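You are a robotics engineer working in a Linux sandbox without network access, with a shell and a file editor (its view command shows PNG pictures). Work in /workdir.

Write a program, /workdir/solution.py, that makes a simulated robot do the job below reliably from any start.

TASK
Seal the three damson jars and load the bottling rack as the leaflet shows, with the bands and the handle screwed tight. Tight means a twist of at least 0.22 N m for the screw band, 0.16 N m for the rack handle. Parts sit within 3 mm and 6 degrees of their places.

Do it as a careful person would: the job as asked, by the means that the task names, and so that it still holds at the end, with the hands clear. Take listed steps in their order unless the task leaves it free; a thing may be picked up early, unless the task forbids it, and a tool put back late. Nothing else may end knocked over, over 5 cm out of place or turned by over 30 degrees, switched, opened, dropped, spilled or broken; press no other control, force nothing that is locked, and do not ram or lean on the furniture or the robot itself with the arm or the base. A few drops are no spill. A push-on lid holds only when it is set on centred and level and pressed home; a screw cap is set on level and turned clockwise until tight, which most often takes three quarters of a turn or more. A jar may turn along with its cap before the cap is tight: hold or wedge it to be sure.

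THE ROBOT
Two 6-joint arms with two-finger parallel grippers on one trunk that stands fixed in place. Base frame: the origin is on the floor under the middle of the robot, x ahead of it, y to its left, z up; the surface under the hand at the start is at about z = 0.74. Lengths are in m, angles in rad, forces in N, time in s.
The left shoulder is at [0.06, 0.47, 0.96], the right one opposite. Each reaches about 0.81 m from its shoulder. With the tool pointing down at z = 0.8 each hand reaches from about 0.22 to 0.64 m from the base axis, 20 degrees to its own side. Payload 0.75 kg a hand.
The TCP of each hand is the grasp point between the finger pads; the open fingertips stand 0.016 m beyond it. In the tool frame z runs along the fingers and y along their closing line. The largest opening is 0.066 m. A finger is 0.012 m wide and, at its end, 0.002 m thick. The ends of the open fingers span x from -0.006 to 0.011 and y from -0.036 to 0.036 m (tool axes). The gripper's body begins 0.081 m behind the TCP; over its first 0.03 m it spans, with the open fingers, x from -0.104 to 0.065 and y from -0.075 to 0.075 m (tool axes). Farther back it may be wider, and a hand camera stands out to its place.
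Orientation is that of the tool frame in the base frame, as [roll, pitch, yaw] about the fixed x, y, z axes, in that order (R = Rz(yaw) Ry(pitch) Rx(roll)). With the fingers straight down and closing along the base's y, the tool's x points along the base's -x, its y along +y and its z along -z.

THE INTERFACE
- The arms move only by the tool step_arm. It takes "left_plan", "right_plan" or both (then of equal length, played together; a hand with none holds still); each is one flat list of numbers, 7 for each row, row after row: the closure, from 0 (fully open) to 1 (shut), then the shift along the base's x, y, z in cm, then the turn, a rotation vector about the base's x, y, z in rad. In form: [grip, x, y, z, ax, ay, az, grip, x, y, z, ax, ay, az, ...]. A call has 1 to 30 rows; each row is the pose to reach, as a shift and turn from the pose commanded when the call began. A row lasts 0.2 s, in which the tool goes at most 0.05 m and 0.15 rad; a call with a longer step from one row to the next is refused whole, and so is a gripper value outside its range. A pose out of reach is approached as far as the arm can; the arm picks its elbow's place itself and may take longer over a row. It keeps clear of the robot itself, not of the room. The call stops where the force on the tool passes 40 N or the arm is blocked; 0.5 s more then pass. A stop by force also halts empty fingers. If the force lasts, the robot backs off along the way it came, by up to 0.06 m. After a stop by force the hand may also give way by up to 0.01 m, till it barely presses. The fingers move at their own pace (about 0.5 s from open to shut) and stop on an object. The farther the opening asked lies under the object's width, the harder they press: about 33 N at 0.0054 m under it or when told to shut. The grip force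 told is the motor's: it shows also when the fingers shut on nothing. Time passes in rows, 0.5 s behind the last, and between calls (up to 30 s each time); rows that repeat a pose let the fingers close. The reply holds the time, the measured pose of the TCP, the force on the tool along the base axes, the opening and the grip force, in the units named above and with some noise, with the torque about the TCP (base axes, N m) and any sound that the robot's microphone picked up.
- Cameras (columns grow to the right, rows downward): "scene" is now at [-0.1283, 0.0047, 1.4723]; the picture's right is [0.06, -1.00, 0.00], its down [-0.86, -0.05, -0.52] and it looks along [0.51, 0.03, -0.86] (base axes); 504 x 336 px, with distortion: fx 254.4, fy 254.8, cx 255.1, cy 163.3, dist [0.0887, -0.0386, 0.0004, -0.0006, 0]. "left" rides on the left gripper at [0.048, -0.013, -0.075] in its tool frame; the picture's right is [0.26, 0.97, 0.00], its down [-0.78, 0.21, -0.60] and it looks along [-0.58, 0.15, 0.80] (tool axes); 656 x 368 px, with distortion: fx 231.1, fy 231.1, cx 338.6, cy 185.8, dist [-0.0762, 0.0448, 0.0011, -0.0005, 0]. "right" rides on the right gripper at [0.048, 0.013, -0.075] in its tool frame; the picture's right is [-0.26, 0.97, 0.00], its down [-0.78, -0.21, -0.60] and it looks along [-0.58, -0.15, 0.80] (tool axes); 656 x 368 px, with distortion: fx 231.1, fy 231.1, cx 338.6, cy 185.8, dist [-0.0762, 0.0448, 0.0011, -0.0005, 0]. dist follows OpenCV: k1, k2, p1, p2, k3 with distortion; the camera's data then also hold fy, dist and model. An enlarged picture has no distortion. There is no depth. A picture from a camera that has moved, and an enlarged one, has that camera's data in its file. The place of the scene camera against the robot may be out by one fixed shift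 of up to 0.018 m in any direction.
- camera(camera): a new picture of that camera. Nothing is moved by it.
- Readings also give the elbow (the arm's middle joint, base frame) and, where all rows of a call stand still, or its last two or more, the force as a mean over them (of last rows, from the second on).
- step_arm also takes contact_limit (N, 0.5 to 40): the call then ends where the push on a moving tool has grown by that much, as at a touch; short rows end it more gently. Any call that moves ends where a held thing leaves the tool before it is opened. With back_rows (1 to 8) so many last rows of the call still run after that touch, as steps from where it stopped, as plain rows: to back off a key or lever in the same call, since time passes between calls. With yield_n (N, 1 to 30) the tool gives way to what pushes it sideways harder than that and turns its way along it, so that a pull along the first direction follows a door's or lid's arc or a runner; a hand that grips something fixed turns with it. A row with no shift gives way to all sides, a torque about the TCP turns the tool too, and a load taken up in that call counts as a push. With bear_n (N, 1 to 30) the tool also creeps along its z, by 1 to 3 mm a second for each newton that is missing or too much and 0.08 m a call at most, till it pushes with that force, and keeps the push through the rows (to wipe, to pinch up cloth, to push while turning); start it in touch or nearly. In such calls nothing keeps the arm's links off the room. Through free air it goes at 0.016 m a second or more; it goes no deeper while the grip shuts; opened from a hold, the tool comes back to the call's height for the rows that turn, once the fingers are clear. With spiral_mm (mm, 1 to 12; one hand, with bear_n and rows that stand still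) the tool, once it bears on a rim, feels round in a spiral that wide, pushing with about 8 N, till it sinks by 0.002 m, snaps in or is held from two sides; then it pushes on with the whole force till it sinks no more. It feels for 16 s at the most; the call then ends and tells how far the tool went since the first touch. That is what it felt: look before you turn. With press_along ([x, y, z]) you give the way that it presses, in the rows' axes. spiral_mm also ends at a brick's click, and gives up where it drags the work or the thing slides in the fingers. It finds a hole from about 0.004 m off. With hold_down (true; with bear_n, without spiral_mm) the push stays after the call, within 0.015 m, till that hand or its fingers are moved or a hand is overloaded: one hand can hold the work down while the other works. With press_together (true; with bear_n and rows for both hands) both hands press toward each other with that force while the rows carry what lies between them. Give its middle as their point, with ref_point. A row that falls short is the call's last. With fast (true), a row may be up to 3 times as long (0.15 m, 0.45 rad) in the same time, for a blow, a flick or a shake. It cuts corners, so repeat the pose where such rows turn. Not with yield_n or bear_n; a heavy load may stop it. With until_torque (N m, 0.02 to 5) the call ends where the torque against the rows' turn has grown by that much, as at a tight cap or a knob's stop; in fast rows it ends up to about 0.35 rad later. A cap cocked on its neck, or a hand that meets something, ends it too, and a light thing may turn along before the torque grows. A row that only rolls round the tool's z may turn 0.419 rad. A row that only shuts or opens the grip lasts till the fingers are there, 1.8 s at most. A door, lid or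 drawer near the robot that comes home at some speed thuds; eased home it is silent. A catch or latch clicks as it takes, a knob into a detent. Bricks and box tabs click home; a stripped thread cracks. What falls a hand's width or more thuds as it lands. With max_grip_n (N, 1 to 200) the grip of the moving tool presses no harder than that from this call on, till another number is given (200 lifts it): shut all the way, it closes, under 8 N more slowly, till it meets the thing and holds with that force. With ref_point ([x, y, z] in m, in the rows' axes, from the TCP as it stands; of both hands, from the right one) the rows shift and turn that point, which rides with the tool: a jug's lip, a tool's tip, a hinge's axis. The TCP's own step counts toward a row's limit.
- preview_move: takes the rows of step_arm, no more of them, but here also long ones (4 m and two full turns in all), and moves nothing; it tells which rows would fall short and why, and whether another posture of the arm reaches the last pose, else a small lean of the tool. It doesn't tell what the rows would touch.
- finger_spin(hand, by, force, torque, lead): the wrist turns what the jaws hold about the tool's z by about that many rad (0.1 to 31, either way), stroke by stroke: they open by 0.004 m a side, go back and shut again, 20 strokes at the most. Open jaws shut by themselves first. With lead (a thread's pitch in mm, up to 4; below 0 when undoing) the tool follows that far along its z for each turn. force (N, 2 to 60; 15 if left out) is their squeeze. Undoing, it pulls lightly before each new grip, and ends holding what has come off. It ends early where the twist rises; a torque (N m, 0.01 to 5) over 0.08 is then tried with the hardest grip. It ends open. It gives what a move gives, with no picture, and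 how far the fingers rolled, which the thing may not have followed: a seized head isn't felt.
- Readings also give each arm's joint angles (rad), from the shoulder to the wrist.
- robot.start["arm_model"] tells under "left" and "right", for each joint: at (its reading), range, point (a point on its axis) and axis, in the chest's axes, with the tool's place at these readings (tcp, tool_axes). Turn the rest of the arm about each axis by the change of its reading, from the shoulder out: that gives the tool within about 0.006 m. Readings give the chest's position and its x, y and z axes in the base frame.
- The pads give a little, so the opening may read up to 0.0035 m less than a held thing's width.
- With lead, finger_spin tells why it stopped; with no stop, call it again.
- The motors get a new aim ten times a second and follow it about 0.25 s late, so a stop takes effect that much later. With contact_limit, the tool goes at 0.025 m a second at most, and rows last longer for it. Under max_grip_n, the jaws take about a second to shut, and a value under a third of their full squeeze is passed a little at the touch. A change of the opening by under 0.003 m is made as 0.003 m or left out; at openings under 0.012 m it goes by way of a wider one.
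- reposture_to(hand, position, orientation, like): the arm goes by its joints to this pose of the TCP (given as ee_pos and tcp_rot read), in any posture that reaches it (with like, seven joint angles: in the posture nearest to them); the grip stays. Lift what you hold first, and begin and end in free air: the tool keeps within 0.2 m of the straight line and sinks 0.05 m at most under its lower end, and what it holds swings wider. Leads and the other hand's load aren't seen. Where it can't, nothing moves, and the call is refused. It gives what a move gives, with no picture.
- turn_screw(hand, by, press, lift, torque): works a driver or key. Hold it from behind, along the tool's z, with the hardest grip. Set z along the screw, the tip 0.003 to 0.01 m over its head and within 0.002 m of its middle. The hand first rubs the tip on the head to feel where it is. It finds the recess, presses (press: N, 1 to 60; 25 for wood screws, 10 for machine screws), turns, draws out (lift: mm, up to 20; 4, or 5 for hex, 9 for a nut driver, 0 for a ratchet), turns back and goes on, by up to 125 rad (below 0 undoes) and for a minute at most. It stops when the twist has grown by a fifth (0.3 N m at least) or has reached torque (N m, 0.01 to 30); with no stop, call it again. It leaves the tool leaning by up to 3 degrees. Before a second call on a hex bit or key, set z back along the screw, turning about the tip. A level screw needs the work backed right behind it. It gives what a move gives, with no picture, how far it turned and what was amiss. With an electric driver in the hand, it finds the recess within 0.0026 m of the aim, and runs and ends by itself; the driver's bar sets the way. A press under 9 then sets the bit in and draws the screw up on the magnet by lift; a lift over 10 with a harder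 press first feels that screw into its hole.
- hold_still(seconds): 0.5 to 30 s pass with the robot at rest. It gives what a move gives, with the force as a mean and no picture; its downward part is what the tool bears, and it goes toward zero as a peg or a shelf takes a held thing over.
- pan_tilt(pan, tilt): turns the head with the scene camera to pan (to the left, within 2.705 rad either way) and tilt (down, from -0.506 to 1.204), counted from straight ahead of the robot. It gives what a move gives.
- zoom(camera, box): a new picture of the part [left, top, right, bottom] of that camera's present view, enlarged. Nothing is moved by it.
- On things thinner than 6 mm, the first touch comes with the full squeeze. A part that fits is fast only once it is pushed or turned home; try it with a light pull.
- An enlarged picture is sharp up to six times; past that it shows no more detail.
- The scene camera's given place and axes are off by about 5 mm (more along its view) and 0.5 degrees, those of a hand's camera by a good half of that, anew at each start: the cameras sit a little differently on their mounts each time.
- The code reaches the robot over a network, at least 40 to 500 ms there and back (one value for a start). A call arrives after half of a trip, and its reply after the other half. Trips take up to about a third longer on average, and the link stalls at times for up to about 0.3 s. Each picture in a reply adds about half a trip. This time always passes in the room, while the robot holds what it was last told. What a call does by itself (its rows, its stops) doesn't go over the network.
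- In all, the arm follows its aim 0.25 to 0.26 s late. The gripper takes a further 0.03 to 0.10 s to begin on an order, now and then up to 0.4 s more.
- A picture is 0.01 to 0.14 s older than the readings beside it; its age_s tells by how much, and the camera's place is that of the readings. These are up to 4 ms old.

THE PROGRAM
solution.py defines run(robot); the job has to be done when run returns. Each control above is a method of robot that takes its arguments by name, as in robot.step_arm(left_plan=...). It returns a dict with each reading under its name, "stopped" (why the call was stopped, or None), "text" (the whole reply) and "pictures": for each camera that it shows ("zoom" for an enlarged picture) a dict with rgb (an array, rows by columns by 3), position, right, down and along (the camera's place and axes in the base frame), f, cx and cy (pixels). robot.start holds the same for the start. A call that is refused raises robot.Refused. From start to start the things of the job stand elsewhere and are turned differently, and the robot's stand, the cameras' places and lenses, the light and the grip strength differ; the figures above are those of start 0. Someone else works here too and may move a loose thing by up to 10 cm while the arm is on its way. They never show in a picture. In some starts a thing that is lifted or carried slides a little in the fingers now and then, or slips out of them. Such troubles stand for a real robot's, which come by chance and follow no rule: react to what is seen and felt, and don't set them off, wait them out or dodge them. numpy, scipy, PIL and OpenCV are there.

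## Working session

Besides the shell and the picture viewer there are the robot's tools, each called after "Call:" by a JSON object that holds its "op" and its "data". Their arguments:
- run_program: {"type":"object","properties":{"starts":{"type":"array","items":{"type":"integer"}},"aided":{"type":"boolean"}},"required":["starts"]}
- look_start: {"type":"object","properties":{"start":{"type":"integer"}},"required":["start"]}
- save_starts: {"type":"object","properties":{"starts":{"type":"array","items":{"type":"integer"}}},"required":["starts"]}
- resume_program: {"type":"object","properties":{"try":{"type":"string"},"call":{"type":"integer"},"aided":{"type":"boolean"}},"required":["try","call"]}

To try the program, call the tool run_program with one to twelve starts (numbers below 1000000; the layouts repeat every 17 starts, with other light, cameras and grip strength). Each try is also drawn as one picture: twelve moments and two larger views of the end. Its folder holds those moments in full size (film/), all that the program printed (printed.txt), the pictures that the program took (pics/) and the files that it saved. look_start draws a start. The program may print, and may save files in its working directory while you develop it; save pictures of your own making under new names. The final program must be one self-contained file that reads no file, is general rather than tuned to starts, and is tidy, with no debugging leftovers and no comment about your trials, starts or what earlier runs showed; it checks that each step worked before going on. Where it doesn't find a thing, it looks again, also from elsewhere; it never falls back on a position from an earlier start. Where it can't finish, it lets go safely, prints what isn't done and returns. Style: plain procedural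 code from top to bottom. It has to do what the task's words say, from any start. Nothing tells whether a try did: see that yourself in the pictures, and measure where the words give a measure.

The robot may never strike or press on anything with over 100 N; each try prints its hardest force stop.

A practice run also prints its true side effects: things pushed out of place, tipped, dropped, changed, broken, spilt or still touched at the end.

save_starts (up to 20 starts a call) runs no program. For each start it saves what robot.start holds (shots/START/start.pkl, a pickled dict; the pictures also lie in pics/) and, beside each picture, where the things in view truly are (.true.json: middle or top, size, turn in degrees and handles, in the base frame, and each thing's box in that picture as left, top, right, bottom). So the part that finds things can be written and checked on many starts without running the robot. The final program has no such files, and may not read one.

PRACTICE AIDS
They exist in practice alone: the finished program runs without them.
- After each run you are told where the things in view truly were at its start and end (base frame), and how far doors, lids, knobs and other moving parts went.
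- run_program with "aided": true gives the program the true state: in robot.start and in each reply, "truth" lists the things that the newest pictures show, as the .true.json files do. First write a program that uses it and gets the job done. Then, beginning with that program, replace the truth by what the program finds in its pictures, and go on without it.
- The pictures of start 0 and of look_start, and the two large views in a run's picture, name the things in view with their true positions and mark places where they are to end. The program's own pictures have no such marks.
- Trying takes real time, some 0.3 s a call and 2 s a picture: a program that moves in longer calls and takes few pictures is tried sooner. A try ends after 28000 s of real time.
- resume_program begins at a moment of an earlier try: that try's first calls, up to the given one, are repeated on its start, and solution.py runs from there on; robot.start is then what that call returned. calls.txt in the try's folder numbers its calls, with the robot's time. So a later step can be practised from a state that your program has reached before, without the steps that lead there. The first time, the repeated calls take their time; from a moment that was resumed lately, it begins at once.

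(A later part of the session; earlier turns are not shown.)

```bash
cd /workdir && cat src/j_steps.py; cat dev/dbg.py
```

```text
# ---------------------------------------------------------------- putting parts in their places

# How far (m) a part may be off its seat's middle and still go in.
PLAY = {"jar": 0.002, "lid": 0.001, "band": 0.0012, "handle": 0.0006, "thermometer": 0.0015}
# Where it is tried, one after the other, in units of that play.
TRIES = [np.zeros(3)] * 2 + [r * heading(a) for r, n in ((1.1, 4), (2.0, 8)) for a in np.arange(n) * 2 * np.pi / n]
JIGGLES = [np.zeros(3)] + [0.0025 * heading(a) for a in np.arange(7) * 4 * np.pi / 7]


def foot_of(place):
    """Points round a place in the rack, whose picture shows enough of the rack to locate it."""
    p, R = WORLD["rack"]["pose"]
    return p + R @ PLACES[place] + lattice([-40, 40], [-40, 40], [0, 26])


def see_seat(view, kind, place):
    """Locate the rack and then, more exactly, the part that one of this kind goes on; tells whether it is found."""
    base, by_rack = base_of(kind, place), see_rack(view)
    if base is WORLD["rack"]:
        return by_rack
    if by_rack:
        return refit(view, base, 0.003, [0.0015, 0.0015, 0.0006] + [0.004] * 3, 0.0007) or kind in FLAT
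    return refit(view, base, 0.008, [0.004, 0.004, 0.001] + [0.004] * 3, 0.0007)


def look_over(hand, place, tool, rises, close=False):
    """Hold the part over its seat, by one of the rises, and see both; gives the tool pose that seats it."""
    part = ARM[hand]["held"]
    kind, base = part["kind"], base_of(part["kind"], place)
    rim = seat_of(kind, place)[0] + DEPTH[kind] * UP
    look_from(hand, tool, rises, base, rim, 0.018 if close else 0.05)
    view = check_grip(hand, np.vstack([foot_of(place), rim + lattice([-35, 35], [-35, 35], 0)]))
    if not see_seat(view, kind, place):
        raise RuntimeError(f"the {base['kind']} is not where it was")
    if close:
        rim = seat_of(kind, place)[0] + DEPTH[kind] * UP
        ends = np.array([rim, part["pose"][0]])[:, None] + lattice([-18, 18], [-18, 18], [-14, 10])
        view = hand_view(hand, ends.reshape(-1, 3))
        refit(view, base, 0.0, [0.001, 0.001, 0.0002, 0.0005, 0.0005, 0.002], 0.0005)
        see_foot(view)
    tool = tool_for(hand, seat_of(kind, place), tool, [part] + stack(place))
    if tool is None:
        raise RuntimeError(f"the {kind} cannot be put in as it lies in the fingers")
    return tool


def lower(hand, tool, seat):
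    """Lower the held part into its seat; tells whether it has got down.

    It passes the rim by the shoulder alone, whose scatter does not take it off its way. A band that is over the lid may
    still catch on the ring, and is jiggled past it.
    """
    arm, kind = ARM[hand], ARM[hand]["held"]["kind"]
    foot, rim, slack = arm["held"]["grip"][0], DEPTH[kind], [PLAY[kind] / 3, PLAY[kind] / 3, 0.002, 0.02]
    travel(hand, reachable(hand, shifted(tool, (rim + 0.009) * UP)))
    way = jacobian(hand, arm["q"], foot)[:3, 1]
    settle(hand, shifted(tool, rim * UP + 0.005 * way / way[2]), foot, slack, 24, way / way[2])
    passed = rim - (0.005 if kind == "band" else 0.002)
    over, stalls = height_over(hand, seat) - passed, 0
    while over > 0 and stalls < 2:
        depth = min(over + 0.002, 0.0045 if stalls else 0.009)
        drive(hand, [arm["q"] - np.eye(6)[1] * share * depth / way[2] for share in (0.4, 0.7, 1)], free=False)
        before, over = over, height_over(hand, seat) - passed
        stalls += before - over < 0.7 * depth
    for offset in [] if over > 0 else JIGGLES if kind == "band" else JIGGLES[:1]:
        glide(hand, shifted(tool, offset - 0.002 * UP), 0.004, free=False)
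        if height_over(hand, seat) < (0.012 if kind == "jar" else 0.003):
            return True
    return False


def in_place(part, place):
    kind = part["kind"]
    off, leeway = part["pose"][0] - seat_of(kind, place)[0], 0.007 if kind in ("jar", "ring", "band") else 0.0045
    return norm(off[:2]) < leeway and off[2] < 0.0035 and angle(part["pose"][1][:, 2], UP) < 0.1


def hold_over_lip(hand, tool, place):
    """A ring is let go just over its jar's lip, since the finger inside it cannot follow it down."""
    lip = base_of("ring", place)["pose"][0][2] + HEIGHT["jar"]
    tool = shifted(tool, (lip + 0.0007 - TABLE - headroom(carried(tool, tool_spheres(hand)))) * UP)
    glide(hand, shifted(tool, 0.006 * UP))
    settle(hand, tool, ARM[hand]["held"]["grip"][0], [0.0003, 0.0003, 0.0015, 0.02], 12)


def sits(hand, part, place):
    """Look whether a part that was let go sits level and centred in its place."""
    kind = part["kind"]
    part["pose"] = seat = seat_of(kind, place)
    top = seat[0] + HEIGHT[kind] * UP
    if in_sight(hand, ARM[hand]["q"], kind, seat, top) < 0.75:
        look_from(hand, tool_pose(hand), (0.0, 0.025), part, top)
    view = hand_view(hand, np.vstack([surroundings(kind, seat, 0.015), foot_of(place)]))
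    see_rack(view)
    part["pose"], sway = seat_of(kind, place), 0.005 if kind == "jar" else 0.08
    if not refit(view, part, 0.003 if kind == "jar" else 0.007, [0.003] * 3 + [sway] * 3, 0.001, 0.3 * (kind in FLAT)):
        raise RuntimeError(f"the {kind} is not seen in its place")
    return in_place(part, place)


def centre_ring(ring, place):
    """Push a ring that hangs on its jar's lip to the middle, between the jaws, so that it drops; gives the hand."""
    jar, off = base_of("ring", place), unit((ring["pose"][0] - seat_of("ring", place)[0]) * [1, 1, 0])
    choices, spheres = [], hand_spheres(MAX_OPENING)
    for hand, grip, spin in itertools.product(SIDE, grips("jar"), spins(jar["pose"])):
        grip = dict(grip, pose=shifted(grip["pose"], -0.009 * grip["pose"][1][:, 2]))
        tool = tool_at(jar["pose"], grip, spin)
        cost = stance_cost(hand, tool, spheres, [ring] + stack(place)) + abs(grip["lean"]) - 8 * abs(tool[1][:, 1] @ off)
        choices.append((cost, hand, grip, tool))
    cost, hand, grip, tool = min(choices, key=lambda choice: choice[0])
    if cost == np.inf:
        raise RuntimeError("the ring cannot be centred")
    park(OTHER[hand])
    set_jaws(hand, MAX_OPENING)
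    travel(hand, reachable(hand, shifted(tool, 0.035 * way_out(tool))))
    before = jar["pose"][0]
    see_rack(hand_view(hand, foot_of(place)))
    if close_in(hand, shifted(tool, jar["pose"][0] - before), grip["pad"]) < 5:
        set_jaws(hand, 0.05, 10)
    let_go(hand, MAX_OPENING)
    return hand


def accept(hand, part, place):
    """Note a part as done if it sits in its place, or can be made to."""
    for attempt in range(5 if part["kind"] == "ring" else 1):
        if sits(centre_ring(part, place) if attempt else hand, part, place):
            part.update(place=place, done=True)
            return True
    return False


def put_in(hand, place):
    """Put the held part in its place, let go and check it."""
    part = ARM[hand]["held"]
    kind = part["kind"]
    tool = stance(hand, seat_of(kind, place), part["hold"], [part] + stack(place), DEPTH[kind] + 0.015)
    if BASE[kind] == "rack":
        tool = look_over(hand, place, tool, np.array([0.11, 0.13]) - SEAT[kind])
    for offset in TRIES:
        rises = DEPTH[kind] + np.array([0.01, 0.02] if kind in LONG else [0.018, 0.035, 0.055])
        tool = look_over(hand, place, tool, rises, kind in LONG)
        if kind == "ring":
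            hold_over_lip(hand, tool, place)
            break
        if lower(hand, shifted(tool, PLAY[kind] * offset), seat_of(kind, place)):
            if kind == "jar" or check_grip(hand, needed=False) and in_place(part, place):
                break
        glide(hand, shifted(tool, (DEPTH[kind] + 0.008) * UP), 0.004, free=False)
    else:
        raise RuntimeError(f"the {kind} does not go into its place")
    let_go(hand, part["hold"]["opening"])
    if not accept(hand, part, place):
        raise RuntimeError(f"the {kind} does not sit right")


def shows(view, kind, place):
    """Whether the head's view has this kind's colour, if it has one, in a place; a lid shows by hiding its ring."""
    if kind == "lid":
        return not shows(view, "ring", place)
    others = [other for other in others_than(*stack(place)) if other[0] == kind]
    inside = silhouette(view, [(kind, seat_of(kind, place))]) & ~view["mask"] & ~silhouette(view, others)
    return kind not in colours(view) or colours(view)[kind][inside].sum() > 0.12 * inside.sum()


def adopt(view, kind):
    """Have a close look at the places that are thought to be empty, but may hold a missing part of this kind."""
    for place in open_places(kind):
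        if missing(kind) and shows(view, kind, place):
            part = {"kind": kind, "pose": seat_of(kind, place)}
            WORLD["parts"].append(part)
            top = part["pose"][0] + HEIGHT[kind] * UP
            choices = [(hand, q) for hand in SIDE for q in viewpoints(hand, top, 0.17, 0.115)]
            hand, q = min(choices, key=lambda choice: posture_cost(choice[1]))
            park(OTHER[hand])
            travel(hand, q)
            try:
                accept(hand, part, place)
            except RuntimeError:
                forget(part)
                back_off()


# ---------------------------------------------------------------- screwing tight

# The twist (N m) to stop at, which leaves a margin over the one asked for, and the grip (N) for running down the thread.
TIGHT = {"band": 0.42, "handle": 0.3}
RUNNING_GRIP = {"band": 200, "handle": 14}
BAND_THREAD = 10.8  # rad: more than a band turns before it meets the lid
WRENCH_STEP = {"band": 0.04, "handle": 0.02}


def press(force):
    return np.r_[-force * UP, 0, 0, 0]


def twist(reply, hand, axis):
    """The torque that the part puts up against a clockwise turn."""
    return float(np.dot(reply[hand + "_wrist_torque"], axis))


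def strokes(part):
    """For each hand and grip that can turn a seated part, the tool poses of its longest stroke; the best first."""
    skip, pose = stack(part["place"]), (part["pose"][0], EYE)
    found = [(hand, grip, best_stroke(hand, pose, grip, skip)) for hand in SIDE for grip in grips(part["kind"])
             if 0 <= grip["lean"] < 0.8 and grip["cost"] < 1]
    found = [stroke for stroke in found if len(stroke[2]) >= 4]
    if not found:
        raise RuntimeError(f"the {part['kind']} cannot be turned")
    return sorted(found, key=lambda stroke: -len(stroke[2]) * (1 - stroke[1]["lean"]) * 0.6 ** mishaps(part["kind"], *stroke[:2]))


def run_down(part, most):
    """Turn a part on by one stroke, of most rad at the most; gives how far, and whether the twist has risen."""
    hand, grip, tools = strokes(part)[0]
    tool = grasp(hand, part, grip, tools[0], RUNNING_GRIP[part["kind"]])
    centre, turned, risen = part["pose"][0], 0.0, False
    for steps in np.array_split(np.arange(1, len(tools)), (len(tools) + 2) // 4):
        level = shifted(tool, (tool_pose(hand)[0] - tool[0]) * UP)
        path = [joints_for(hand, moved(level, centre, np.r_[0, 0, 0, -step * STROKE_STEP * UP])) for step in steps]
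        if turned > most or risen or any(q is None for q in path):
            break
        risen = twist(drive(hand, path, press(4), free=False), hand, UP) > 0.12 + 0.3 * grip["lean"]
        turned = steps[-1] * STROKE_STEP
    let_go(hand, grip["opening"])
    WORLD["mishaps"].pop()
    return turned, risen


def wrenched(part, tool, side, step, wedged=True):
    """The tool's pose and the part's axis after so many steps of tightening.

    A jar would turn along with its band, so it is tilted towards one of the jaws (side) till it wedges in its cup.
    """
    pivot = np.r_[part["pose"][0][:2], TABLE + 0.015]
    tilt = np.radians(min(10.5 + 0.3 * step, 15)) if wedged and part["kind"] == "band" else 0.0
    hinge = side * unit(cross(UP, rz(-0.3) @ tool[1][:, 1]))
    pose = moved(tool, pivot, np.r_[0, 0, 0, -step * WRENCH_STEP[part["kind"]] * UP])
    return moved(pose, pivot, np.r_[0.03 * np.sin(min(tilt, 0.12)) * UP, tilt * hinge]), turn(tilt * hinge) @ UP


def wrench_stance(part):
    """The hand, grip, tool pose and side with most room for tightening; a jar is best tilted towards the rack's middle."""
    inward, skip, choices = (WORLD["rack"]["pose"][0] - part["pose"][0]) * [1, 1, 0], stack(part["place"]), []
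    for hand, grip, tools in strokes(part)[:4]:
        spheres = hand_spheres(grip["width"])
        for tool, side in itertools.product(tools[1:-1], (1, -1)):
            costs = [stance_cost(hand, wrenched(part, tool, side, step)[0], spheres, skip, rise=0.005) for step in (0, 8, 16, 24)]
            toward = side * rz(-0.3) @ tool[1][:, 1] @ inward / norm(CUPS[0])
            cost = np.minimum(costs, [np.inf, 24, 12, 6]).mean()
            choices.append((cost + 2 * grip["lean"] - toward + mishaps(part["kind"], hand, grip), hand, grip, tool, side))
    cost, *best = min(choices, key=lambda choice: choice[0])
    if cost == np.inf:
        raise RuntimeError(f"the {part['kind']} cannot be tightened")
    return best


def tighten(part):
    """Turn a part on in small steps till its twist is reached; gives the hand if it was, or else None."""
    hand, grip, tool, side = wrench_stance(part)
    tool, tight, reached = grasp(hand, part, grip, tool, 200), False, 0
    for step in range(36):
        pose, axis = wrenched(part, tool, side, step)
        q = joints_for(hand, pose)
        if tight or q is None or gap(arm_spheres(hand, q, tool_spheres(hand)), stack(part["place"])) < 0:
            break
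        reply, reached = glide(hand, pose, 0.004, push=press(8), free=False), step
        tight = step > 0 and twist(reply, hand, axis) > TIGHT[part["kind"]]
    q = joints_for(hand, wrenched(part, tool, side, max(0, reached - 1), False)[0])
    glide(hand, tool if q is None else tool_pose(hand, q), 0.004, free=False)
    let_go(hand, grip["opening"])
    WORLD["mishaps"].pop()
    return hand if tight else None


def screw(part):
    """Screw a band or the handle down and tight, and see that it is level and has gone down its thread."""
    kind, place = part["kind"], part["place"]
    left = BAND_THREAD if kind == "band" else 40.0
    for _ in range(16):
        turned, risen = run_down(part, left)
        left -= turned
        if risen or left < 0.2:
            hand, left = tighten(part), max(left, 2.5)
            if hand and not sits(hand, part, place):
                raise RuntimeError(f"the {kind} sits askew")
            if hand and (kind == "handle" or part["pose"][0][2] < seat_of(kind, place)[0][2] - 0.002):
                part["tight"] = True
                return
    raise RuntimeError(f"the {kind} does not get tight")


# ======== DEV ONLY ========
import pickle, time, traceback, os
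np.set_printoptions(precision=1, suppress=True, linewidth=200)
DBG = {"n": 0, "calls": 0, "log": [], "views": [], "truth": None, "t0": time.time(), "fits": 0, "last": {}}
_print = print
def say(*a):
    with open("debug.txt", "a") as f: _print(f"[{DBG['calls']}]", *a, file=f)
def print(*a):
    import sys
    if sys.exc_info()[0]: say("TRACE", sys.exc_info()[0].__name__, [f"{t.name}:{t.lineno}" for t in traceback.extract_tb(sys.exc_info()[2]) if t.name != "g"])
    say("PRINT", *a); _print(f"[{DBG['calls']}]", *[str(x)[:150] for x in a], flush=True)
_order = order
def order(name, **k):
    r = _order(name, **k); DBG["calls"] += 1; DBG["last"] = r
    if r.get("truth") is not None:
        new = r["truth"]; DBG["truth"] = new + [t for t in DBG["truth"] or [] if not any(t["name"] == u["name"] and norm(np.subtract(t["centre"], u["centre"])) < 0.04 for u in new)][:40]; DBG["truth_now"] = new
        for t in r["truth"]: DBG.setdefault("all", {})[t["name"], tuple(np.round(t["centre"], 2))] = t
    DBG["log"].append(dict(n=DBG["calls"], name=name, args=k, r={a: b for a, b in r.items() if a not in ("pictures", "text", "truth")},
                           arm={h: {a: np.copy(ARM[h].get(a)) for a in ("q", "aim", "sag", "band")} for h in ARM}))
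    if r.get("stopped"): say("STOPPED", name, r["stopped"])
    for key in r:
        if "sound" in key or "reach" in key or "heard" in key: say("REPLY", key, r[key])
    return r
def keep_view(view):
    if "id" not in view:
        view["id"] = len(DBG["views"])
        DBG["views"].append(dict({k: view[k] for k in ("pose", "fx", "fy", "cx", "cy", "dist", "q", "tool") if k in view}, id=view["id"], call=DBG["calls"], truth=DBG.get("truth_now"), fits=[],
                                 jpg=cv2.imencode(".jpg", view["rgb"][..., ::-1], [1, 96, cv2.IMWRITE_JPEG_SAMPLING_FACTOR, 0x111111])[1], mask=np.packbits(view["mask"]), shape=view["mask"].shape))
    return DBG["views"][view["id"]]
_hand_view = hand_view
def hand_view(hand, points=None):
    v = _hand_view(hand, points); keep_view(v).update(hand=hand, width=ARM[hand]["width"]); return v
_align = align
def align(views, parts, spread, search=0.0, covers=(), reach=0.001, roll=0.0):
    o = dict(roll=roll); f = _align(views, parts, spread, search, covers, reach, roll)
    if DBG.get("quiet"): return f
    c = middle(*parts[0])
    keep_view(views[0])["fits"].append(dict(parts=parts, spread=spread, search=search, covers=list(covers), reach=reach, o=o, fit=f, now=[(k, moved(p, c, f["motion"])) for k, p in parts]))
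    if parts[0][0] != "rack" or f["good"] < 0.6 or "table" in WORLD: say(f"  fit v{views[0]['id']} {parts[0][0]} good {f['good']:.2f} n {f['count']} motion", f["motion"] * 1e3, "at", f["centre"] * 1e3)
    return f
_solve = solve_errors
def solve_errors(s):
    r = _solve(s)
    if len(s) % 7 == 0: say("  solve", r, WORLD["rack"]["pose"][0] * 1e3)
    return r
NAMES = {"bottling rack": "rack", "damson jar": "jar", "rubber ring": "ring", "glass lid": "lid", "screw band": "band", "rack handle": "handle", "bottling thermometer": "thermometer"}
def truth_near(kind, p):
    T = [t for t in DBG["truth"] or [] if NAMES.get(t["name"]) == kind]
    if not T: return None
    t = min(T, key=lambda t: norm(np.array(t["centre"]) - p)); return (np.array(t["centre"]) * 1e3).round(1).tolist(), t["yaw"], t["tilt"]
def finish():
    if "lens" in ARM.get("left", {}): snap("end")
    pickle.dump(dict(log=DBG["log"], views=DBG["views"], arm={h: {k: v for k, v in a.items() if k != "lens"} for h, a in ARM.items()}, world={k: v for k, v in WORLD.items() if k != "robot"}, extra=DBG.get("extra"), all=DBG.get("all")), open("log.pkl", "wb"))
    print("done", "".join(p["kind"][0].upper() if p.get("tight") else p["kind"][0] for p in WORLD["parts"][1:] if p.get("done")), "t", DBG["last"].get("t"), "real", round(time.time() - DBG["t0"]), "cpu", round(time.process_time()), "pictures", len(DBG["views"]))
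def snap(name):
    arm = {h: dict(a, lens={k: (np.zeros(v.shape[:2] + (0,)) if k == "rgb" else v) for k, v in a["lens"].items() if k in ("rgb", "mask", "pose", "fx", "fy", "cx", "cy", "dist")}) for h, a in ARM.items()}
    pickle.dump((arm, {k: v for k, v in WORLD.items() if k != "robot"}, DBG["calls"]), open(f"snap_{name}.pkl", "wb")); say("snap", name)
def restore(robot):
    import base64
    arm, world, DBG["calls"] = pickle.loads(base64.b64decode(SNAP)); ARM.update(arm); WORLD.update(world, robot=robot); WORLD.setdefault("mishaps", []); take_readings(robot.start)
def guarded(f):
    def run(robot):
        try: f(robot)
        except Exception as e: print("CRASH", repr(e), [f"{t.name}:{t.lineno}" for t in traceback.extract_tb(e.__traceback__)[-5:]])
        finish()
    return run

def quietly(f):
    def g(*a, **k):
        q = DBG.get("quiet"); DBG["quiet"] = True
        try: return f(*a, **k)
        finally: DBG["quiet"] = q
    return g
_candidates = quietly(candidates)
def candidates(view, kind):
    F = _candidates(view, kind); d = keep_view(view); seen = []
    for f in F:
        if all(norm(f["centre"] - g["centre"]) > 0.025 for g in seen) and len(seen) < COUNT.get(kind, 1) + 1: seen.append(f)
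    d["fits"] += [dict(parts=[(kind, f["pose"])], now=[(kind, f["pose"])], covers=[], fit=f) for f in seen]
    say(f"  cand v{d['id']} {kind}", " ".join(f"{f['quality']:.2f}@{(f['centre'] * 1e3).round().astype(int).tolist()}" for f in seen)); return F
_inspect = inspect; _quality = quality
def inspect(part):
    best = []
    def q(views, kind, fit, covers): best.append((_quality(views, kind, fit, covers), len(best), fit, views, covers)); return best[-1][0]
    globals()["quality"] = q
    try: ok = quietly(_inspect)(part)
    finally: globals()["quality"] = _quality
    if best:
        s, _, f, views, covers = max(best)
        for v in views: keep_view(v)["fits"].append(dict(parts=[(part["kind"], f["pose"])], now=[(part["kind"], f["pose"])], covers=covers, fit=f))
        say(f"  inspect v{views[0]['id']} {part['kind']} {ok}", [round(float(b[0]), 2) for b in best], show(part))
    return ok
def show(part):
    k = part["kind"]; m = middle(k, part["pose"]); t = truth_near(k, m - WORLD.get("d", 0))
    return f"{k} {(m * 1e3).round().astype(int).tolist()} tilt {np.degrees(angle(part['pose'][1][:, 2], UP)):.0f}" + (f" err {((m - WORLD.get('d', 0)) * 1e3 - t[0]).round(1).tolist()} t{t[2]}" if t else "")
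_bearings = get_bearings
def get_bearings():
    _bearings(); t = truth_near("rack", np.zeros(3))
    if t: WORLD["d"] = np.r_[WORLD["rack"]["pose"][0][:2] - np.array(t[0][:2]) / 1e3, 0]
    say("bearings", WORLD.get("d", np.zeros(3)) * 1e3, "head", (compose(WORLD["head error"], WORLD["rack"]["pose"])[0] - WORLD["rack"]["pose"][0]) * 1e3, turn_of(WORLD["head error"][1]) * 1e3)

def wrap(name, before=None, after=None):
    f = globals()[name]
    def g(*a, **k):
        if before: before(*a, **k)
        r = f(*a, **k)
        if after: after(r, *a, **k)
        return r
    globals()[name] = g
def mark(*a, **k): DBG["snaps"] = DBG.get("snaps", 0) + 1; snap(f"{DBG['calls']}")
def truth_of(kind, p):
    T = [t for t in DBG.get("truth_now") or [] if NAMES.get(t["name"]) == kind and norm(np.array(t["centre"]) - p) < 0.06]
    t = min(T, key=lambda t: norm(np.array(t["centre"]) - p)) if T else None
    return f"{kind}:{(np.array(t['centre']) * 1e3).round().astype(int).tolist()} y{t['yaw']:.0f} t{t['tilt']}" if t else ""
def truths(part): return truth_of(part["kind"], middle(part["kind"], part["pose"])) + " " + (truth_of("jar", part["pose"][0] - 0.04 * UP) if part["kind"] in FLAT else "")
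wrap("next_move", mark, lambda r, kind: say("PLAN", show(r[0]), r[1][0], "lean", round(np.degrees(grips(r[0]["kind"])[r[1][1]]["lean"])), "w", grips(r[0]["kind"])[r[1][1]]["width"], "->", r[2] if isinstance(r[2], int) else (r[2][0] * 1e3, r[2][1][:, 2])))
wrap("grasp", None, lambda r, hand, part, grip, tool, force: say("gripped", show(part), "width", ARM[hand]["width"], "force", DBG["last"][hand + "_grasp_force"], "off", (r[0] + r[1] @ grip["pad"] - compose(facing(part["pose"], grip, r), (grip["pad"], EYE))[0]) * 1e3, "moved", (tool_pose(hand)[0] - r[0]) * 1e3))
wrap("height_over", None, lambda r, hand, seat: say("  over", (compose(tool_pose(hand), ARM[hand]["held"]["grip"])[0] - seat[0]) * 1e3))
wrap("settle", None, lambda r, hand, pose, point, slack, *a: slack[0] < 0.001 and say("  settled %.1f" % r, (compose(tool_pose(hand), (point, EYE))[0] - compose(pose, (point, EYE))[0]) * 1e3))
wrap("sits", None, lambda r, hand, part, place: say("SITS", r, part["kind"], (part["pose"][0] - seat_of(part["kind"], place)[0]) * 1e3, "tilt %.1f" % np.degrees(angle(part["pose"][1][:, 2], UP)), truths(part)))
wrap("twist", None, lambda r, reply, hand, axis: say("  twist %.2f" % r, "roll lag %.0f" % ((ARM[hand]["aim"] - ARM[hand]["q"])[5] * 1e3), "z %.1f" % (tool_pose(hand)[0][2] * 1e3), "w", ARM[hand]["width"], *[truth_of(k, tool_pose(hand)[0] - dz * UP) for k, dz in (("band", 0), ("jar", .05), ("handle", .05), ("rack", .11))]))
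wrap("strokes", mark, lambda r, part: say("STROKE", r[0][0], round(np.degrees(r[0][1]["lean"])), round(np.degrees(STROKE_STEP * (len(r[0][2]) - 1)))))
wrap("wrench_stance", None, lambda r, part: say("WRENCH", r[0], round(np.degrees(r[1]["lean"])), "toward %.2f" % (r[3] * rz(-0.3) @ r[2][1][:, 1] @ ((WORLD["rack"]["pose"][0] - part["pose"][0]) * [1, 1, 0]) / 0.0662)))
wrap("shows", None, lambda r, view, kind, place: say("SHOWS", r, kind, place, "v", view.get("id")))
wrap("gone", None, lambda r, view, part: r and say("GONE", show(part)))
wrap("close_in", None, lambda r, *a: r > 2.5 and say("  closed in %.1f" % r))
wrap("run_down", None, lambda r, part, most: say("RAN", round(np.degrees(r[0])), r[1]))
wrap("tighten", None, lambda r, part: say("TIGHT", r))
wrap("draw_in", lambda hand: ARM[hand]["weight"] > 1 and say("  load %.1f" % (1e3 * shoulder_load(hand, ARM[hand]["q"], ARM[hand]["weight"]))), lambda r, hand: r and say("DRAWN IN", tool_pose(hand)[0] * 1e3, truth_of("jar", tool_pose(hand)[0] - 0.06 * UP)))
wrap("centre_ring", lambda *a: (mark(), say("CENTRE RING")))
wrap("survey", lambda wary: say("SURVEY", wary), lambda r, wary: say("surveyed, missing", {k: missing(k) for k in COUNT if missing(k)}))
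wrap("search_table", None, lambda r, wary: say("searched, missing", {k: missing(k) for k in COUNT if missing(k)}))
if os.path.exists("debug.txt"): os.remove("debug.txt")
```

```bash
cd /workdir && cat src/g_find.py src/g_cups.py
```

```text
# ---------------------------------------------------------------- finding things on the table

COUNT = {"jar": 3, "handle": 1, "band": 3, "lid": 3, "ring": 3, "thermometer": 1}
# What gives a part away: how high up its axis that lies (mm), its radius (mm), the least share of that disc that shows
# it, and how far (mm) the part may then be from there.
CLUE = {"rack": (20, 70, 0.05, 50), "jar": (46, 28, 0.2, 32), "handle": (115, 17, 0.4, 14), "band": (11, 28, 0.1, 24),
        "lid": (5, 24, 0.15, 22), "ring": (1, 26, 0.05, 24), "thermometer": (70, 30, 0.04, 38)}
# The tilts (degrees) in which those may lie that do not simply stand.
TILTS = {"ring": (0, 15, 30, 45, 60, 75), "handle": (0, 70, 80, 90, 100, 110),
         "thermometer": (0, 55, 67, 78, 92, 106, 125, 145, 163, 180)}


def mask_robot(view):
    """Mask what the robot's deck and arms cover."""
    rows, cols = view["mask"].shape
    u, v = (np.arange(cols) - view["cx"]) / view["fx"], (np.arange(rows)[:, None] - view["cy"]) / view["fy"]
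    eye, R = view["pose"]
    ahead, down = R[0, 0] * u + R[0, 1] * v + R[0, 2], -(R[2, 0] * u + R[2, 1] * v + R[2, 2])
    edge = DECK[0][0] + DECK[1] + 0.004
    for z in (edge[2], TABLE):
        view["mask"] |= (eye[0] - edge[0]) * down + (eye[2] - z) * ahead < 0
    mask = np.uint8(view["mask"])
    for hand in () if "tool" in view else SIDE:
        for *centre, radius in arm_spheres(hand, ARM[hand]["q"], tool_spheres(hand)):
            pixel = np.clip(project(view, centre), -9e3, 9e3).astype(int).tolist()
            cv2.circle(mask, pixel, int((1.2 * radius + 0.015) / pixel_size(view, np.array(centre))), 1, -1)
    view["mask"] = mask > 0


def colours(view):
    """For each thing that has a colour of its own, where the view shows it; the table's colour is the measure."""
    if "colours" not in view:
        pixels = project(view, table_grid(0.01))
        bare = in_view(dict(view, mask=view["mask"] | silhouette(view, others_than(), 0.003)), pixels)
        table = np.median(sample(view["log"], pixels)[bare if bare.sum() > 10 else in_view(view, pixels)], axis=0)
        r, g, b = np.moveaxis(view["log"] - table, 2, 0)
        red, yellow, dark = r - g, g - b, r + g + b < -2.4
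        view["colours"] = {"ring": (red > 0.45) & (yellow > 0.15), "band": (red < 0.35) & (yellow > 0.52),
                           "lid": (red < -0.12) & (red - 0.6 * yellow < -0.14) & ~dark,
                           "jar": dark & (red - yellow > 0.08) & (yellow < 0.1),
                           "handle": dark & (red - yellow < 0.08) & (yellow < 0.1),
                           "wood": (red > 0.1) & (red < 0.4) & (yellow > 0.16) & (yellow < 0.5)}
    return view["colours"]


def silhouette(view, parts, grow=0.0):
    """The pixels that the parts (kind and pose) cover, with a margin in m."""
    mask = np.zeros(view["mask"].shape, np.uint8)
    circle = np.array([heading(a) for a in np.arange(16) * np.pi / 8])
    for kind, (p, R) in parts:
        for x, y, r_in, r_out, z0, z1, _ in SHAPE[kind]:
            rims = p + np.vstack([[x, y, z] + (r_out + grow) * circle for z in (z0 - grow, z1 + grow)]) @ R.T
            if ((rims - view["pose"][0]) @ view["pose"][1][:, 2]).min() > 0.02:
                cv2.fillConvexPoly(mask, cv2.convexHull(np.clip(project(view, rims), -9e3, 9e3).astype(np.int32)), 1)
    return mask > 0


def known(*kinds):
    return [(part["kind"], part["pose"]) for part in WORLD["parts"] if part["kind"] in kinds and not part.get("hand")]


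def lattice(x, y, z):
    return np.stack(np.meshgrid(x, y, z), -1).reshape(-1, 3) / 1e3


def scan(view, evidence, on, off, yaws, ahead=0.0):
    """The place and turn on the table where a thing's points `on` see most evidence and `off` least, and how well."""
    points, weights = np.vstack([on, off]), np.r_[np.full(len(on), 1 / len(on)), np.full(len(off), -1 / len(off))]
    places = table_grid(0.01).reshape(-1, 3) + [ahead, 0, 0]
    for blur in (6, 2):
        image, tried = cv2.GaussianBlur(np.float32(evidence & ~view["mask"]), (0, 0), blur), []
        for yaw in yaws:
            scores = sample(image, project(view, places[:, None] + points @ rz(yaw).T)) @ weights
            tried.append((scores.max(), yaw, places[scores.argmax()]))
        score, yaw, place = max(tried, key=lambda trial: trial[0])
        places = place + lattice(np.arange(-14, 15, 2), np.arange(-14, 15, 2), 0)
        yaws = yaw + np.radians(np.arange(-8, 8.1, 1))
    return (place, rz(yaw)), score


def boxes(pose, *spans):
    """Boxes (pose and half size) from their corners in mm in a thing's frame."""
    return [(compose(pose, (np.add(low, high) / 2e3, EYE)), np.subtract(high, low) / 2e3) for low, high in spans]


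def mask_leaflet(view):
    """Mask the leaflet, whose drawings look like parts, but not the jars that stand in front of it."""
    for (p, R), half in WORLD["boxes"].get("leaflet", ())[:1]:
        face = p + (half + 0.004) * lattice(-1e3, [-1e3, 1e3], np.linspace(-1e3, 1e3, 9)) @ R.T
        face = face[(face - view["pose"][0]) @ view["pose"][1][:, 2] > 0.02]
        if len(face):
            hull = cv2.convexHull(np.clip(project(view, face), -9e3, 9e3).astype(np.int32))
            sheet = cv2.fillConvexPoly(np.zeros(view["mask"].shape, np.uint8), hull, 1) > 0
            n = int(0.01 / pixel_size(view, p)) | 1
            dark = np.uint8(colours(view)["jar"] | colours(view)["handle"])
            blobs = cv2.connectedComponents(cv2.morphologyEx(dark, cv2.MORPH_OPEN, np.ones((n, n), np.uint8)))[1]
            standing = np.uint8(np.isin(blobs, blobs[~sheet & (blobs > 0)]))
            view["mask"] |= sheet & (cv2.dilate(standing, np.ones((3 * n, 3 * n), np.uint8)) == 0)


def find_leaflet(view):
    """The leaflet leans back from its lower edge and is known by its printed frames."""
    lean, across = ry(np.radians(28)), np.linspace(-190, 190, 14)
    on = np.vstack([lattice(0, across, [8, 99]), lattice(0, [-206, 0, 206], [25, 50, 75, 125])])
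    off = np.vstack([lattice(0, across, -14), lattice(0, [-226, -180, -30, 30, 180, 226], [30, 55])])
    edges = np.linalg.norm(edge_field(view, None, 1.0), axis=2) > 0.2
    pose, score = scan(view, edges, on @ lean.T, off @ lean.T, np.radians(np.arange(-24, 25, 3)), 0.25)
    if score > 0.3:
        WORLD["boxes"]["leaflet"] = boxes((pose[0], pose[1] @ lean), ((-2, -212, 0), (12, 212, 300))) \
            + boxes(pose, ((60, -212, 0), (200, 212, 110)))


def find_stands(view):
    """The wooden rest of the rings, and the wooden block with its peg and its socket."""
    wood = colours(view)["wood"] | colours(view)["ring"]
    for name, half, top, socket, others in (
            ("ring rest", 125, 10, np.zeros((0, 3)), [((-125, -12, 0), (125, 12, 18))]),
            ("peg block", 80, 20, lattice(50, [-5, 5], [55, 68]), [((39, -11, 0), (61, 11, 70)), ((-50, -5, 0), (-40, 5, 32))])):
        rims = [np.vstack([lattice(np.linspace(-half - out, half + out, 8), [-30 - out, 30 + out], [0, top]),
                           lattice([-half - out, half + out], [-10, 10], [0, top])]) for out in (-3, 4)]
        yaws = np.radians(np.arange(0, 360 if len(socket) else 180, 10))
        pose, score = scan(view, wood, np.vstack([rims[0], socket]), rims[1], yaws)
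        if score > 0.25:
            WORLD["boxes"][name] = boxes(pose, ((-half, -30, 0), (half, 30, top)), *others)
            rim = project(view, pose[0] + rims[1] @ pose[1].T).astype(np.int32)
            wood = cv2.fillConvexPoly(np.uint8(wood), cv2.convexHull(rim), 0) > 0


def unexplained(view):
    """The view without the coloured things and the edges of all that is known: what is left is bare metal."""
    coloured = np.uint8(sum(colours(view)[kind] for kind in ("ring", "band", "lid", "wood")) > 0)
    mask = cv2.erode(coloured, np.ones((5, 5), np.uint8))
    for kind, pose in known("rack", "lid", "ring"):
        for pixel in seen_edges(view, kind, pose, spacing=2.0)[1]:
            cv2.circle(mask, np.clip(pixel, -9e3, 9e3).astype(int).tolist(), 3, 1, -1)
    plain = {key: value for key, value in view.items() if isinstance(key, str)}
    return dict(plain, mask=view["mask"] | (mask > 0) | silhouette(view, known("jar", "handle", "band"), 0.002))


def clues(view, kind):
    """Places that look as if a part of this kind, not known yet, might be there; the best first."""
    along, radius, least, reach = np.array(CLUE[kind]) / [1e3, 1e3, 1, 1e3]
    if kind in colours(view):
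        others = known("jar", "band", "handle") if kind == "handle" else known(kind)
        evidence = np.float32(colours(view)[kind] & ~silhouette(view, others, 0.004))
    else:
        evidence = np.linalg.norm(edge_field(view, None, 1.5), axis=2)
    grid = table_grid(0.002, min(along, radius))
    pixels = project(view, grid)
    share = cv2.GaussianBlur(sample(evidence, pixels) * in_view(view, pixels), (0, 0), 0.6 * radius / 0.002)
    places = []
    while share.max() > least and len(places) < (10 if kind in colours(view) else 24):
        row, col = np.unravel_index(share.argmax(), share.shape)
        cv2.circle(share, (int(col), int(row)), int(max(1.2 * reach, 1.4 * radius) / 0.002), 0, -1)
        places.append(grid[row, col])
    return places


def attitudes(kind):
    """The turns of a part that are worth trying."""
    if kind == "rack":
        return [rz(a) for a in np.radians(np.arange(0, 120, 8))]
    step = np.radians(30 if kind == "ring" else 10)
    return [rz(a) @ ry(tilt) for tilt in np.radians(TILTS.get(kind, (0,)))
            for a in np.linspace(0, 2 * np.pi, max(1, round(2 * np.pi * np.sin(tilt) ** 0.5 / step - 0.2)), endpoint=False)]


def resting(kind, R):
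    """The height of a part's foot when it rests on the table, turned by R."""
    return TABLE - min(z * R[2, 2] - r * norm(R[:2, 2]) for _, _, _, r, z0, z1, _ in SHAPE[kind] for z in (z0, z1))


def best_shift(views, kind, pose, shifts, stride, covers):
    """The best match (score, pose) of a part after one of the shifts, which are a stride (m) apart."""
    score = 0
    for view in views:
        pixels = max(1.0, stride / pixel_size(view, middle(kind, pose)))
        score += match_shifts(view, [(kind, pose)], shifts, float(f"{pixels:.1g}"), covers, 1.3 * max(pixels, 3.0))
    return score.max() / len(views), shifted(pose, shifts[score.argmax()])


def hunt(views, kind, place, reach, lifts, covers):
    """Try a part in all attitudes round a place, this high (mm) over resting; gives the matches, the best first."""
    steps, found = np.linspace(-1e3 * reach, 1e3 * reach, 19), []
    shifts, ray = lattice(steps, steps, lifts), unit(place - views[0]["pose"][0])
    for R in attitudes(kind):
        clue = R[:, 2] * CLUE[kind][0] / 1e3
        foot = place + ray * (resting(kind, R) + clue[2] - place[2]) / ray[2] - clue
        score, pose = best_shift(views, kind, (foot, R), shifts, reach / 9, covers)
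        found.append((score * (0.4 + norm(cross(ray, R[:, 2])) if kind == "thermometer" else 1), pose))
    return sorted(found, key=lambda match: -match[0])


def polish(views, kind, pose, reach, sway, covers):
    """Fit a part that may be off by reach (m) and may lean by sway (rad) in any direction."""
    while reach > 0.0012:
        steps, leans = np.linspace(-1e3 * reach, 1e3 * reach, 9), np.linspace(-1e3 * sway, 1e3 * sway, 5)
        poses = [moved(pose, middle(kind, pose), np.r_[0, 0, 0, pose[1] @ lean]) for lean in lattice(leans, leans, 0)]
        pose = max((best_shift(views, kind, pose, lattice(steps, steps, steps), reach / 4, covers) for pose in poses),
                   key=lambda match: match[0])[1]
        reach, sway = 0.5 * reach, 0.5 * sway
    return align(views, [(kind, pose)], [0.003] * 3 + [0.05] * 3, 0.0, covers)


def quality(views, kind, fit, covers):
    """How convincing a fit is: the share of its edges that are found, less for the wrong colours inside them."""
    shares = []
    for view in views:
        inside = silhouette(view, [(kind, fit["pose"])]) & ~view["mask"]
        if kind in colours(view):
            inside &= ~silhouette(view, covers)
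            shares.append(colours(view)[kind][inside].sum() / (inside.sum() + 1) / (0.2 if kind in ("ring", "handle") else 0.4))
        else:
            shares.append(1.25 - 2 * sum(colour[inside].sum() for colour in colours(view).values()) / (inside.sum() + 1))
    axis = fit["pose"][1][:, 2]
    if kind == "ring":
        facing = max(abs(unit(fit["centre"] - view["pose"][0]) @ axis) for view in views)
        shares = np.minimum(shares, min(facing / 0.3, 0.9 + 0.1 * axis[2] ** 8))
    return fit["good"] * min(1.0, np.mean(shares), fit["count"] / 40)


def candidates(view, kind):
    """Fits of a part to the view wherever it may be, the most convincing first."""
    covers = known("jar", "handle", "band", "thermometer") if kind in FLAT else known("jar")
    searched = unexplained(view) if kind == "thermometer" else view
    matches = [match for place in clues(searched, kind)
               for match in hunt([searched], kind, place, CLUE[kind][3] / 1e3, [0.0], covers)[:3]]
    if kind not in colours(view):
        matches = sorted(matches, key=lambda match: -match[0])[:15]
    height, sway = (0.004, 0.1) if kind in TILTS else (0.012, 0.03) if kind == "rack" else (0.0003, 0.002)
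    spread = [0.01, 0.01, height, sway, sway, 0.1]
    fits = [align([view], [(kind, pose)], spread, 0.0, covers, CLUE[kind][3] / 1e4) for _, pose in matches]
    for fit in fits:
        fit["quality"] = quality([view], kind, fit, covers)
    return sorted(fits, key=lambda fit: -fit["quality"])


def inspect(part):
    """Look at a part that may lie in any way from two sides; tells whether it is there."""
    kind, views = part["kind"], []
    target = middle(kind, part["pose"])
    choices = [(hand, q, unit(camera_pose(hand, q)[0] - target)) for hand in SIDE if ARM[hand]["held"] is None
               for q in viewpoints(hand, target, 0.25, 0.115)]
    for _ in range(2 if choices else 0):
        hand, q, way = min(choices, key=lambda c: posture_cost(c[1]) - 2 * c[2][2] - sum(
            6 * min(0.7, angle(c[2], view["pose"][0] - target)) + (view["hand"] == c[0]) for view in views))
        park(OTHER[hand])
        travel(hand, q)
        views.append(hand_view(hand, target + 1e3 * (HEIGHT[kind] / 2 + 0.04) * lattice([-1, 1], [-1, 1], 0)))
        mask_robot(views[-1])
    if not views:
        return False
    covers = [(other, pose) for other, pose in others_than(part) if other != "ring"]
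    clue = part["pose"][0] + part["pose"][1][:, 2] * CLUE[kind][0] / 1e3
    poses = [part["pose"]] + [pose for _, pose in hunt(views, kind, clue, 0.027, np.arange(0, 41, 4), covers)[:4]]
    fits = [polish(views, kind, pose, 0.007, 0.3 if kind in FLAT else 0.12, covers) for pose in poses]
    score, fit = max(((quality(views, kind, fit, covers), fit) for fit in fits), key=lambda pair: pair[0])
    part["pose"] = fit["pose"]
    return score > (0.3 if kind == "jar" else 0.4)


def missing(kind):
    return COUNT[kind] - sum(part["kind"] == kind for part in WORLD["parts"])


def laid_flat(view, pose):
    """A level ring lies on its rest or else on the table, which settles how far along the line of sight it is."""
    ray = pose[0] - view["pose"][0]
    high, low = (pose[0] + ray * (TABLE + z - pose[0][2]) / ray[2] for z in (0.018, 0.0))
    return high if gap_to_boxes(np.r_[high, 0][None], "ring rest") < 0.012 else low, EYE


def at_open_seat(view, kind, centre):
    """Whether what the view shows at this point may rather be a part that sits in a place thought to be empty."""
    eye = view["pose"][0]
    return any(norm(cross(unit(centre - eye), middle(kind, seat_of(kind, place)) - eye)) < 0.025 for place in open_places(kind))


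def gather(view, wary):
    """Add the missing parts that this view shows; when wary, even those that should simply stand are inspected."""
    for kind in [kind for kind in COUNT if missing(kind)]:
        tried = [middle(kind, pose) for _, pose in known(kind)]
        for fit in candidates(view, kind):
            new = all(norm(fit["centre"] - centre) > 1.4 * RADIUS[kind] for centre in tried)
            likely = fit["quality"] > (0.5 if kind in ("ring", "thermometer") else 0.33)
            if missing(kind) and new and likely and not at_open_seat(view, kind, fit["centre"]):
                part = {"kind": kind, "pose": fit["pose"]}
                WORLD["parts"].append(part)
                tried.append(fit["centre"])
                if kind == "ring" and abs(fit["pose"][1][2, 2]) > 0.995 and not wary:
                    part["pose"] = laid_flat(view, fit["pose"])
                elif (wary or kind in TILTS) and not inspect(part):
                    forget(part)


def sweep():
    """Views from the hands over all of the table, beginning where the robot's deck hides it from the head."""
    for x in (0.27, 0.44, 0.61):
        for hand, y in (("left", 0.5), ("left", 0.22), ("right", -0.08), ("right", -0.38)):
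            target = np.array([x, y, TABLE])
            choices = viewpoints(hand, target, 0.32, 0.15, 400)
            if choices:
                park(OTHER[hand])
                travel(hand, min(choices, key=lambda q: norm(turn_of(tool_pose(hand, q)[1] @ DOWN.T) * [1, 0.6, 1.5])))
                view = hand_view(hand, target + lattice([-100, 100], [-150, 150], 0))
                mask_robot(view)
                mask_leaflet(view)
                yield view


def table_view():
    view = scene_view()
    view["pose"] = compose(WORLD.get("head error", (np.zeros(3), EYE)), view["pose"])
    mask_robot(view)
    WORLD["boxes"].pop("leaflet", None)
    find_leaflet(view)
    mask_leaflet(view)
    return view


def find_rack(view):
    """The rack's pose, from this view or else from the hands."""
    for view in itertools.chain([view], sweep()):
        fits = candidates(view, "rack")
        if fits and fits[0]["quality"] > (0.4 if "rack" in WORLD else 0.5):
            return levelled(fits[0]["pose"])
    raise RuntimeError("the rack is not found")


def get_bearings():
    """Find the rack, and by it learn the errors of both arms and of the head's camera."""
    WORLD["parts"], sightings = [], []
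    WORLD["rack"] = rack = {"kind": "rack", "pose": find_rack(table_view()), "done": True}
    WORLD["parts"].append(rack)
    for hand in SIDE:
        calibrate_arm(hand, sightings)
    view = scene_view()
    mask_robot(view)
    fit = align([view], [("rack", rack["pose"])], [0.015] * 3 + [0.009] * 3, 0.04, reach=0.003)
    if fit["good"] < 0.5:
        raise RuntimeError("the head does not see the rack where the hands did")
    WORLD["head error"] = compose(rack["pose"], invert(fit["pose"]))


def gone(view, part):
    """Whether a loose part is plainly no longer where it was."""
    kind, covers = part["kind"], others_than(part)
    shown = in_view(view, seen_edges(view, kind, part["pose"], covers)[1]).sum()
    fit = align([view], [(kind, part["pose"])], [0.005, 0.005, 0.0003] + [0.01] * 3, 0.008, covers)
    seen = quality([view], kind, fit, covers) > 0.35 and norm(fit["motion"][:3]) < 0.009
    return not seen and shown > 0.6 * len(seen_edges(view, kind, part["pose"])[1])


def survey(wary):
    """See from the head where the rack is, which parts have gone and where the missing ones are; gives that view."""
    view, rack = table_view(), WORLD["rack"]
    move_rack(levelled(rack["pose"]))
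    fit = align([view], [("rack", rack["pose"])], [0.005, 0.005, 0.001, 0.002, 0.002, 0.03], 0.015, others_than(rack))
    if fit["good"] < 0.45:
        p, R = find_rack(view)
        move_rack((p, max((R @ rz(k * 2 * np.pi / 3) for k in range(3)), key=lambda R: R[:, 0] @ rack["pose"][1][:, 0])))
    elif norm(fit["motion"][:2]) > 0.003:
        move_rack(levelled(fit["pose"]))
    find_stands(view)
    for part in loose():
        if at_open_seat(view, part["kind"], middle(part["kind"], part["pose"])) or gone(view, part):
            forget(part)
    gather(view, wary)
    return view


def search_table(wary):
    """Look with the hands for the parts that are still missing, and note how far the table is known to reach."""
    for view in sweep() if any(missing(kind) for kind in COUNT) else ():
        gather(view, wary)
        if not any(missing(kind) for kind in COUNT):
            break
    feet = [middle(*part) for part in others_than()] + [box[0][0] for spans in WORLD["boxes"].values() for box in spans]
    WORLD["table"] = cv2.convexHull(np.float32([*WORLD.get("table", ()), *np.array(feet)[:, :2]])).reshape(-1, 2)


# ---------------------------------------------------------------- the places in the rack

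STEPS = ("jar", "ring", "lid", "band", "handle", "thermometer")
FLAT = ("ring", "lid", "band")
LONG = ("handle", "thermometer")
PLACES = CUPS + [np.zeros(3)]
# What a part sits on, how high over that part's foot, how deep it goes over or into it, and how far it screws down.
BASE = {"jar": "rack", "ring": "jar", "lid": "ring", "band": "lid", "handle": "rack", "thermometer": "handle"}
SEAT = {"jar": 0.004, "ring": 0.084, "lid": 0.0028, "band": -0.0062, "handle": 0.024, "thermometer": 0.05}
DEPTH = {"jar": 0.022, "ring": 0.008, "lid": 0.0055, "band": 0.017, "handle": 0.01, "thermometer": 0.085}
THREAD = {"band": 0.0048, "handle": 0.0035}


def loose(*kinds):
    return [part for part in WORLD["parts"] if not part.get("done") and (part["kind"] in kinds or not kinds)]


def stack(place):
    """The parts that are in a cup (0, 1, 2) or on the stud (3), from the bottom up."""
    return sorted((part for part in WORLD["parts"] if part.get("place") == place), key=lambda part: STEPS.index(part["kind"]))


def open_places(kind):
    """The places that are ready for a part of this kind."""
    places, below = ((3,), LONG.index(kind)) if kind in LONG else ((0, 1, 2), STEPS.index(kind))
    return [place for place in places if len(stack(place)) == below]


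def base_of(kind, place):
    return WORLD["rack"] if BASE[kind] == "rack" else next(part for part in stack(place) if part["kind"] == BASE[kind])


def seat_of(kind, place):
    """The pose in which a part is put in a place."""
    p, R = base_of(kind, place)["pose"]
    return p + R @ (SEAT[kind] * UP + (PLACES[place] if BASE[kind] == "rack" else 0)), EYE


def levelled(pose):
    return np.r_[pose[0][:2], TABLE], rz(np.arctan2(pose[1][1, 0], pose[1][0, 0]))


def move_rack(pose):
    """Take the rack to have this pose, and all that is in it to be in its place."""
    WORLD["rack"]["pose"] = pose
    for place in range(len(PLACES)):
        for part in stack(place):
            sunk = THREAD[part["kind"]] if part.get("tight") else 0.0
            part["pose"] = seat_of(part["kind"], place)[0] - sunk * UP, pose[1]


def forget(part):
    WORLD["parts"] = [other for other in WORLD["parts"] if other is not part]


def others_than(*skip):
    """Kind and pose of the parts that are not in a hand, but for these."""
    return [(part["kind"], part["pose"]) for part in WORLD["parts"]
            if not part.get("hand") and not any(part is other for other in skip)]
```

```bash
cd /workdir && cat tmp/dl.sh; cat tmp/v5.py; ls runs | tail -20; grep -n "PRINT\|PLAN" runs/038_start150/debug.txt | head -40
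```

```text
# dl.sh RUN from to [exclude regex]
awk -F'[][]' -v a=$2 -v b=$3 '$2>=a && $2<=b' runs/*start$1/debug.txt | grep -v "twist\|snap${4:+\\|$4}" | sed 's/  */ /g' | cut -c1-170
# v5.py RUN id,id,... [size] : whole views with fits
exec(open('/workdir/dev/vis.py').read())
ims=[];lab=[]; size=int(sys.argv[-1]) if sys.argv[-1].isdigit() and len(sys.argv)%2==0 else 520
for run,ids in zip(sys.argv[1::2],sys.argv[2::2]):
  L=loadlog(findrun(run))
  for i in map(int,ids.split(',')):
    d=L['views'][i]; v=mkview(d); im=((v['rgb']/255.)**.75*255); im[v['mask']]+=(0,0,25); im=np.clip(im,0,255).astype(np.uint8); k=size/im.shape[1]; im=cv2.resize(im,None,fx=k,fy=k,interpolation=cv2.INTER_CUBIC if k>1 else cv2.INTER_AREA)
    for j,f in enumerate(d['fits']):
        for kind,pose in f['now']:
            p=seen_edges(v,kind,pose,f['covers'])[1]
            for u in ((p+.5)*k)[in_view(v,p)].astype(int): cv2.circle(im,(int(u[0]),int(u[1])),int(size>700),[(0,255,255),(255,255,0),(255,0,255)][j%3],-1)
    ims.append(im); lab.append(f"v{i} "+" ".join(f"{f['parts'][0][0]} {f['fit']['good']:.2f}" for f in d['fits']))
sheet(ims,cols=min(len(ims),1600//size),labels=lab)
036_start121
036_start122
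036_start124
036_start125
036_start126
036_start127
036_start129
036_start131
036_start132
036_start133
036_start134
036_start135
038_start137
038_start138
038_start139
038_start140
038_start143
038_start144
038_start148
038_start150
18:[103] PLAN jar [616, 321, 786] tilt 0 err [-8.6, -0.9, -0.0] t0 left lean 24 w 0.053 -> 2
36:[136] PLAN jar [302, 312, 786] tilt 0 err [-2.1, 0.3, -0.1] t0 left lean 35 w 0.053 -> 1
53:[165] PLAN jar [454, 234, 786] tilt 0 err [-0.6, 0.9, -0.1] t0 left lean 12 w 0.053 -> 0
70:[192] PLAN ring [504, -182, 767] tilt 45 err [0.8, 0.9, 0.4] t135 right lean 35 w 0.005 -> 2
83:[217] PLAN ring [458, -272, 759] tilt 0 err [3.4, -0.2, 0.2] t0 right lean 12 w 0.005 -> 1
96:[236] PLAN ring [454, -358, 759] tilt 0 err [4.2, -0.4, 0.2] t0 right lean 35 w 0.005 -> 0
108:[264] PLAN lid [316, -190, 745] tilt 0 err [1.8, -1.5, -0.3] t0 right lean 45 w 0.052 -> 2
125:[305] PLAN lid [571, -368, 745] tilt 0 err [4.3, 0.2, -0.4] t0 right lean 12 w 0.052 -> 1
141:[328] PLAN lid [332, -323, 745] tilt 0 err [2.8, -2.3, -0.4] t0 right lean 35 w 0.052 -> 0
157:[369] PLAN band [639, 67, 752] tilt 0 err [-1.6, 1.7, 0.8] t0 left lean 45 w 0.06 -> 2
228:[442] PRINT Trying again: the band is not seen in its place.
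254:[489] PLAN band [385, 430, 752] tilt 0 err [-4.7, 0.8, 0.6] t0 left lean 24 w 0.06 -> 1
336:[614] PLAN band [490, 533, 752] tilt 0 err [-5.8, -0.1, 0.7] t0 left lean 0 w 0.06 -> 0
415:[712] PRINT Trying again: no band is found.
439:[765] PRINT Trying again: no band is found.
462:[811] PRINT Trying again: no band is found.
485:[857] PRINT Trying again: no band is found.
509:[909] PRINT Trying again: no band is found.
533:[961] PRINT Trying again: no band is found.
557:[1013] PRINT Trying again: no band is found.
581:[1065] PRINT Trying again: no band is found.
605:[1117] PRINT Trying again: no band is found.
629:[1169] PRINT Giving up: no band is found. Not done: band, handle, thermometer.
631:[1170] PRINT done jjjBBlllrrr t 2167.2 real 2101 cpu 198 pictures 242
```

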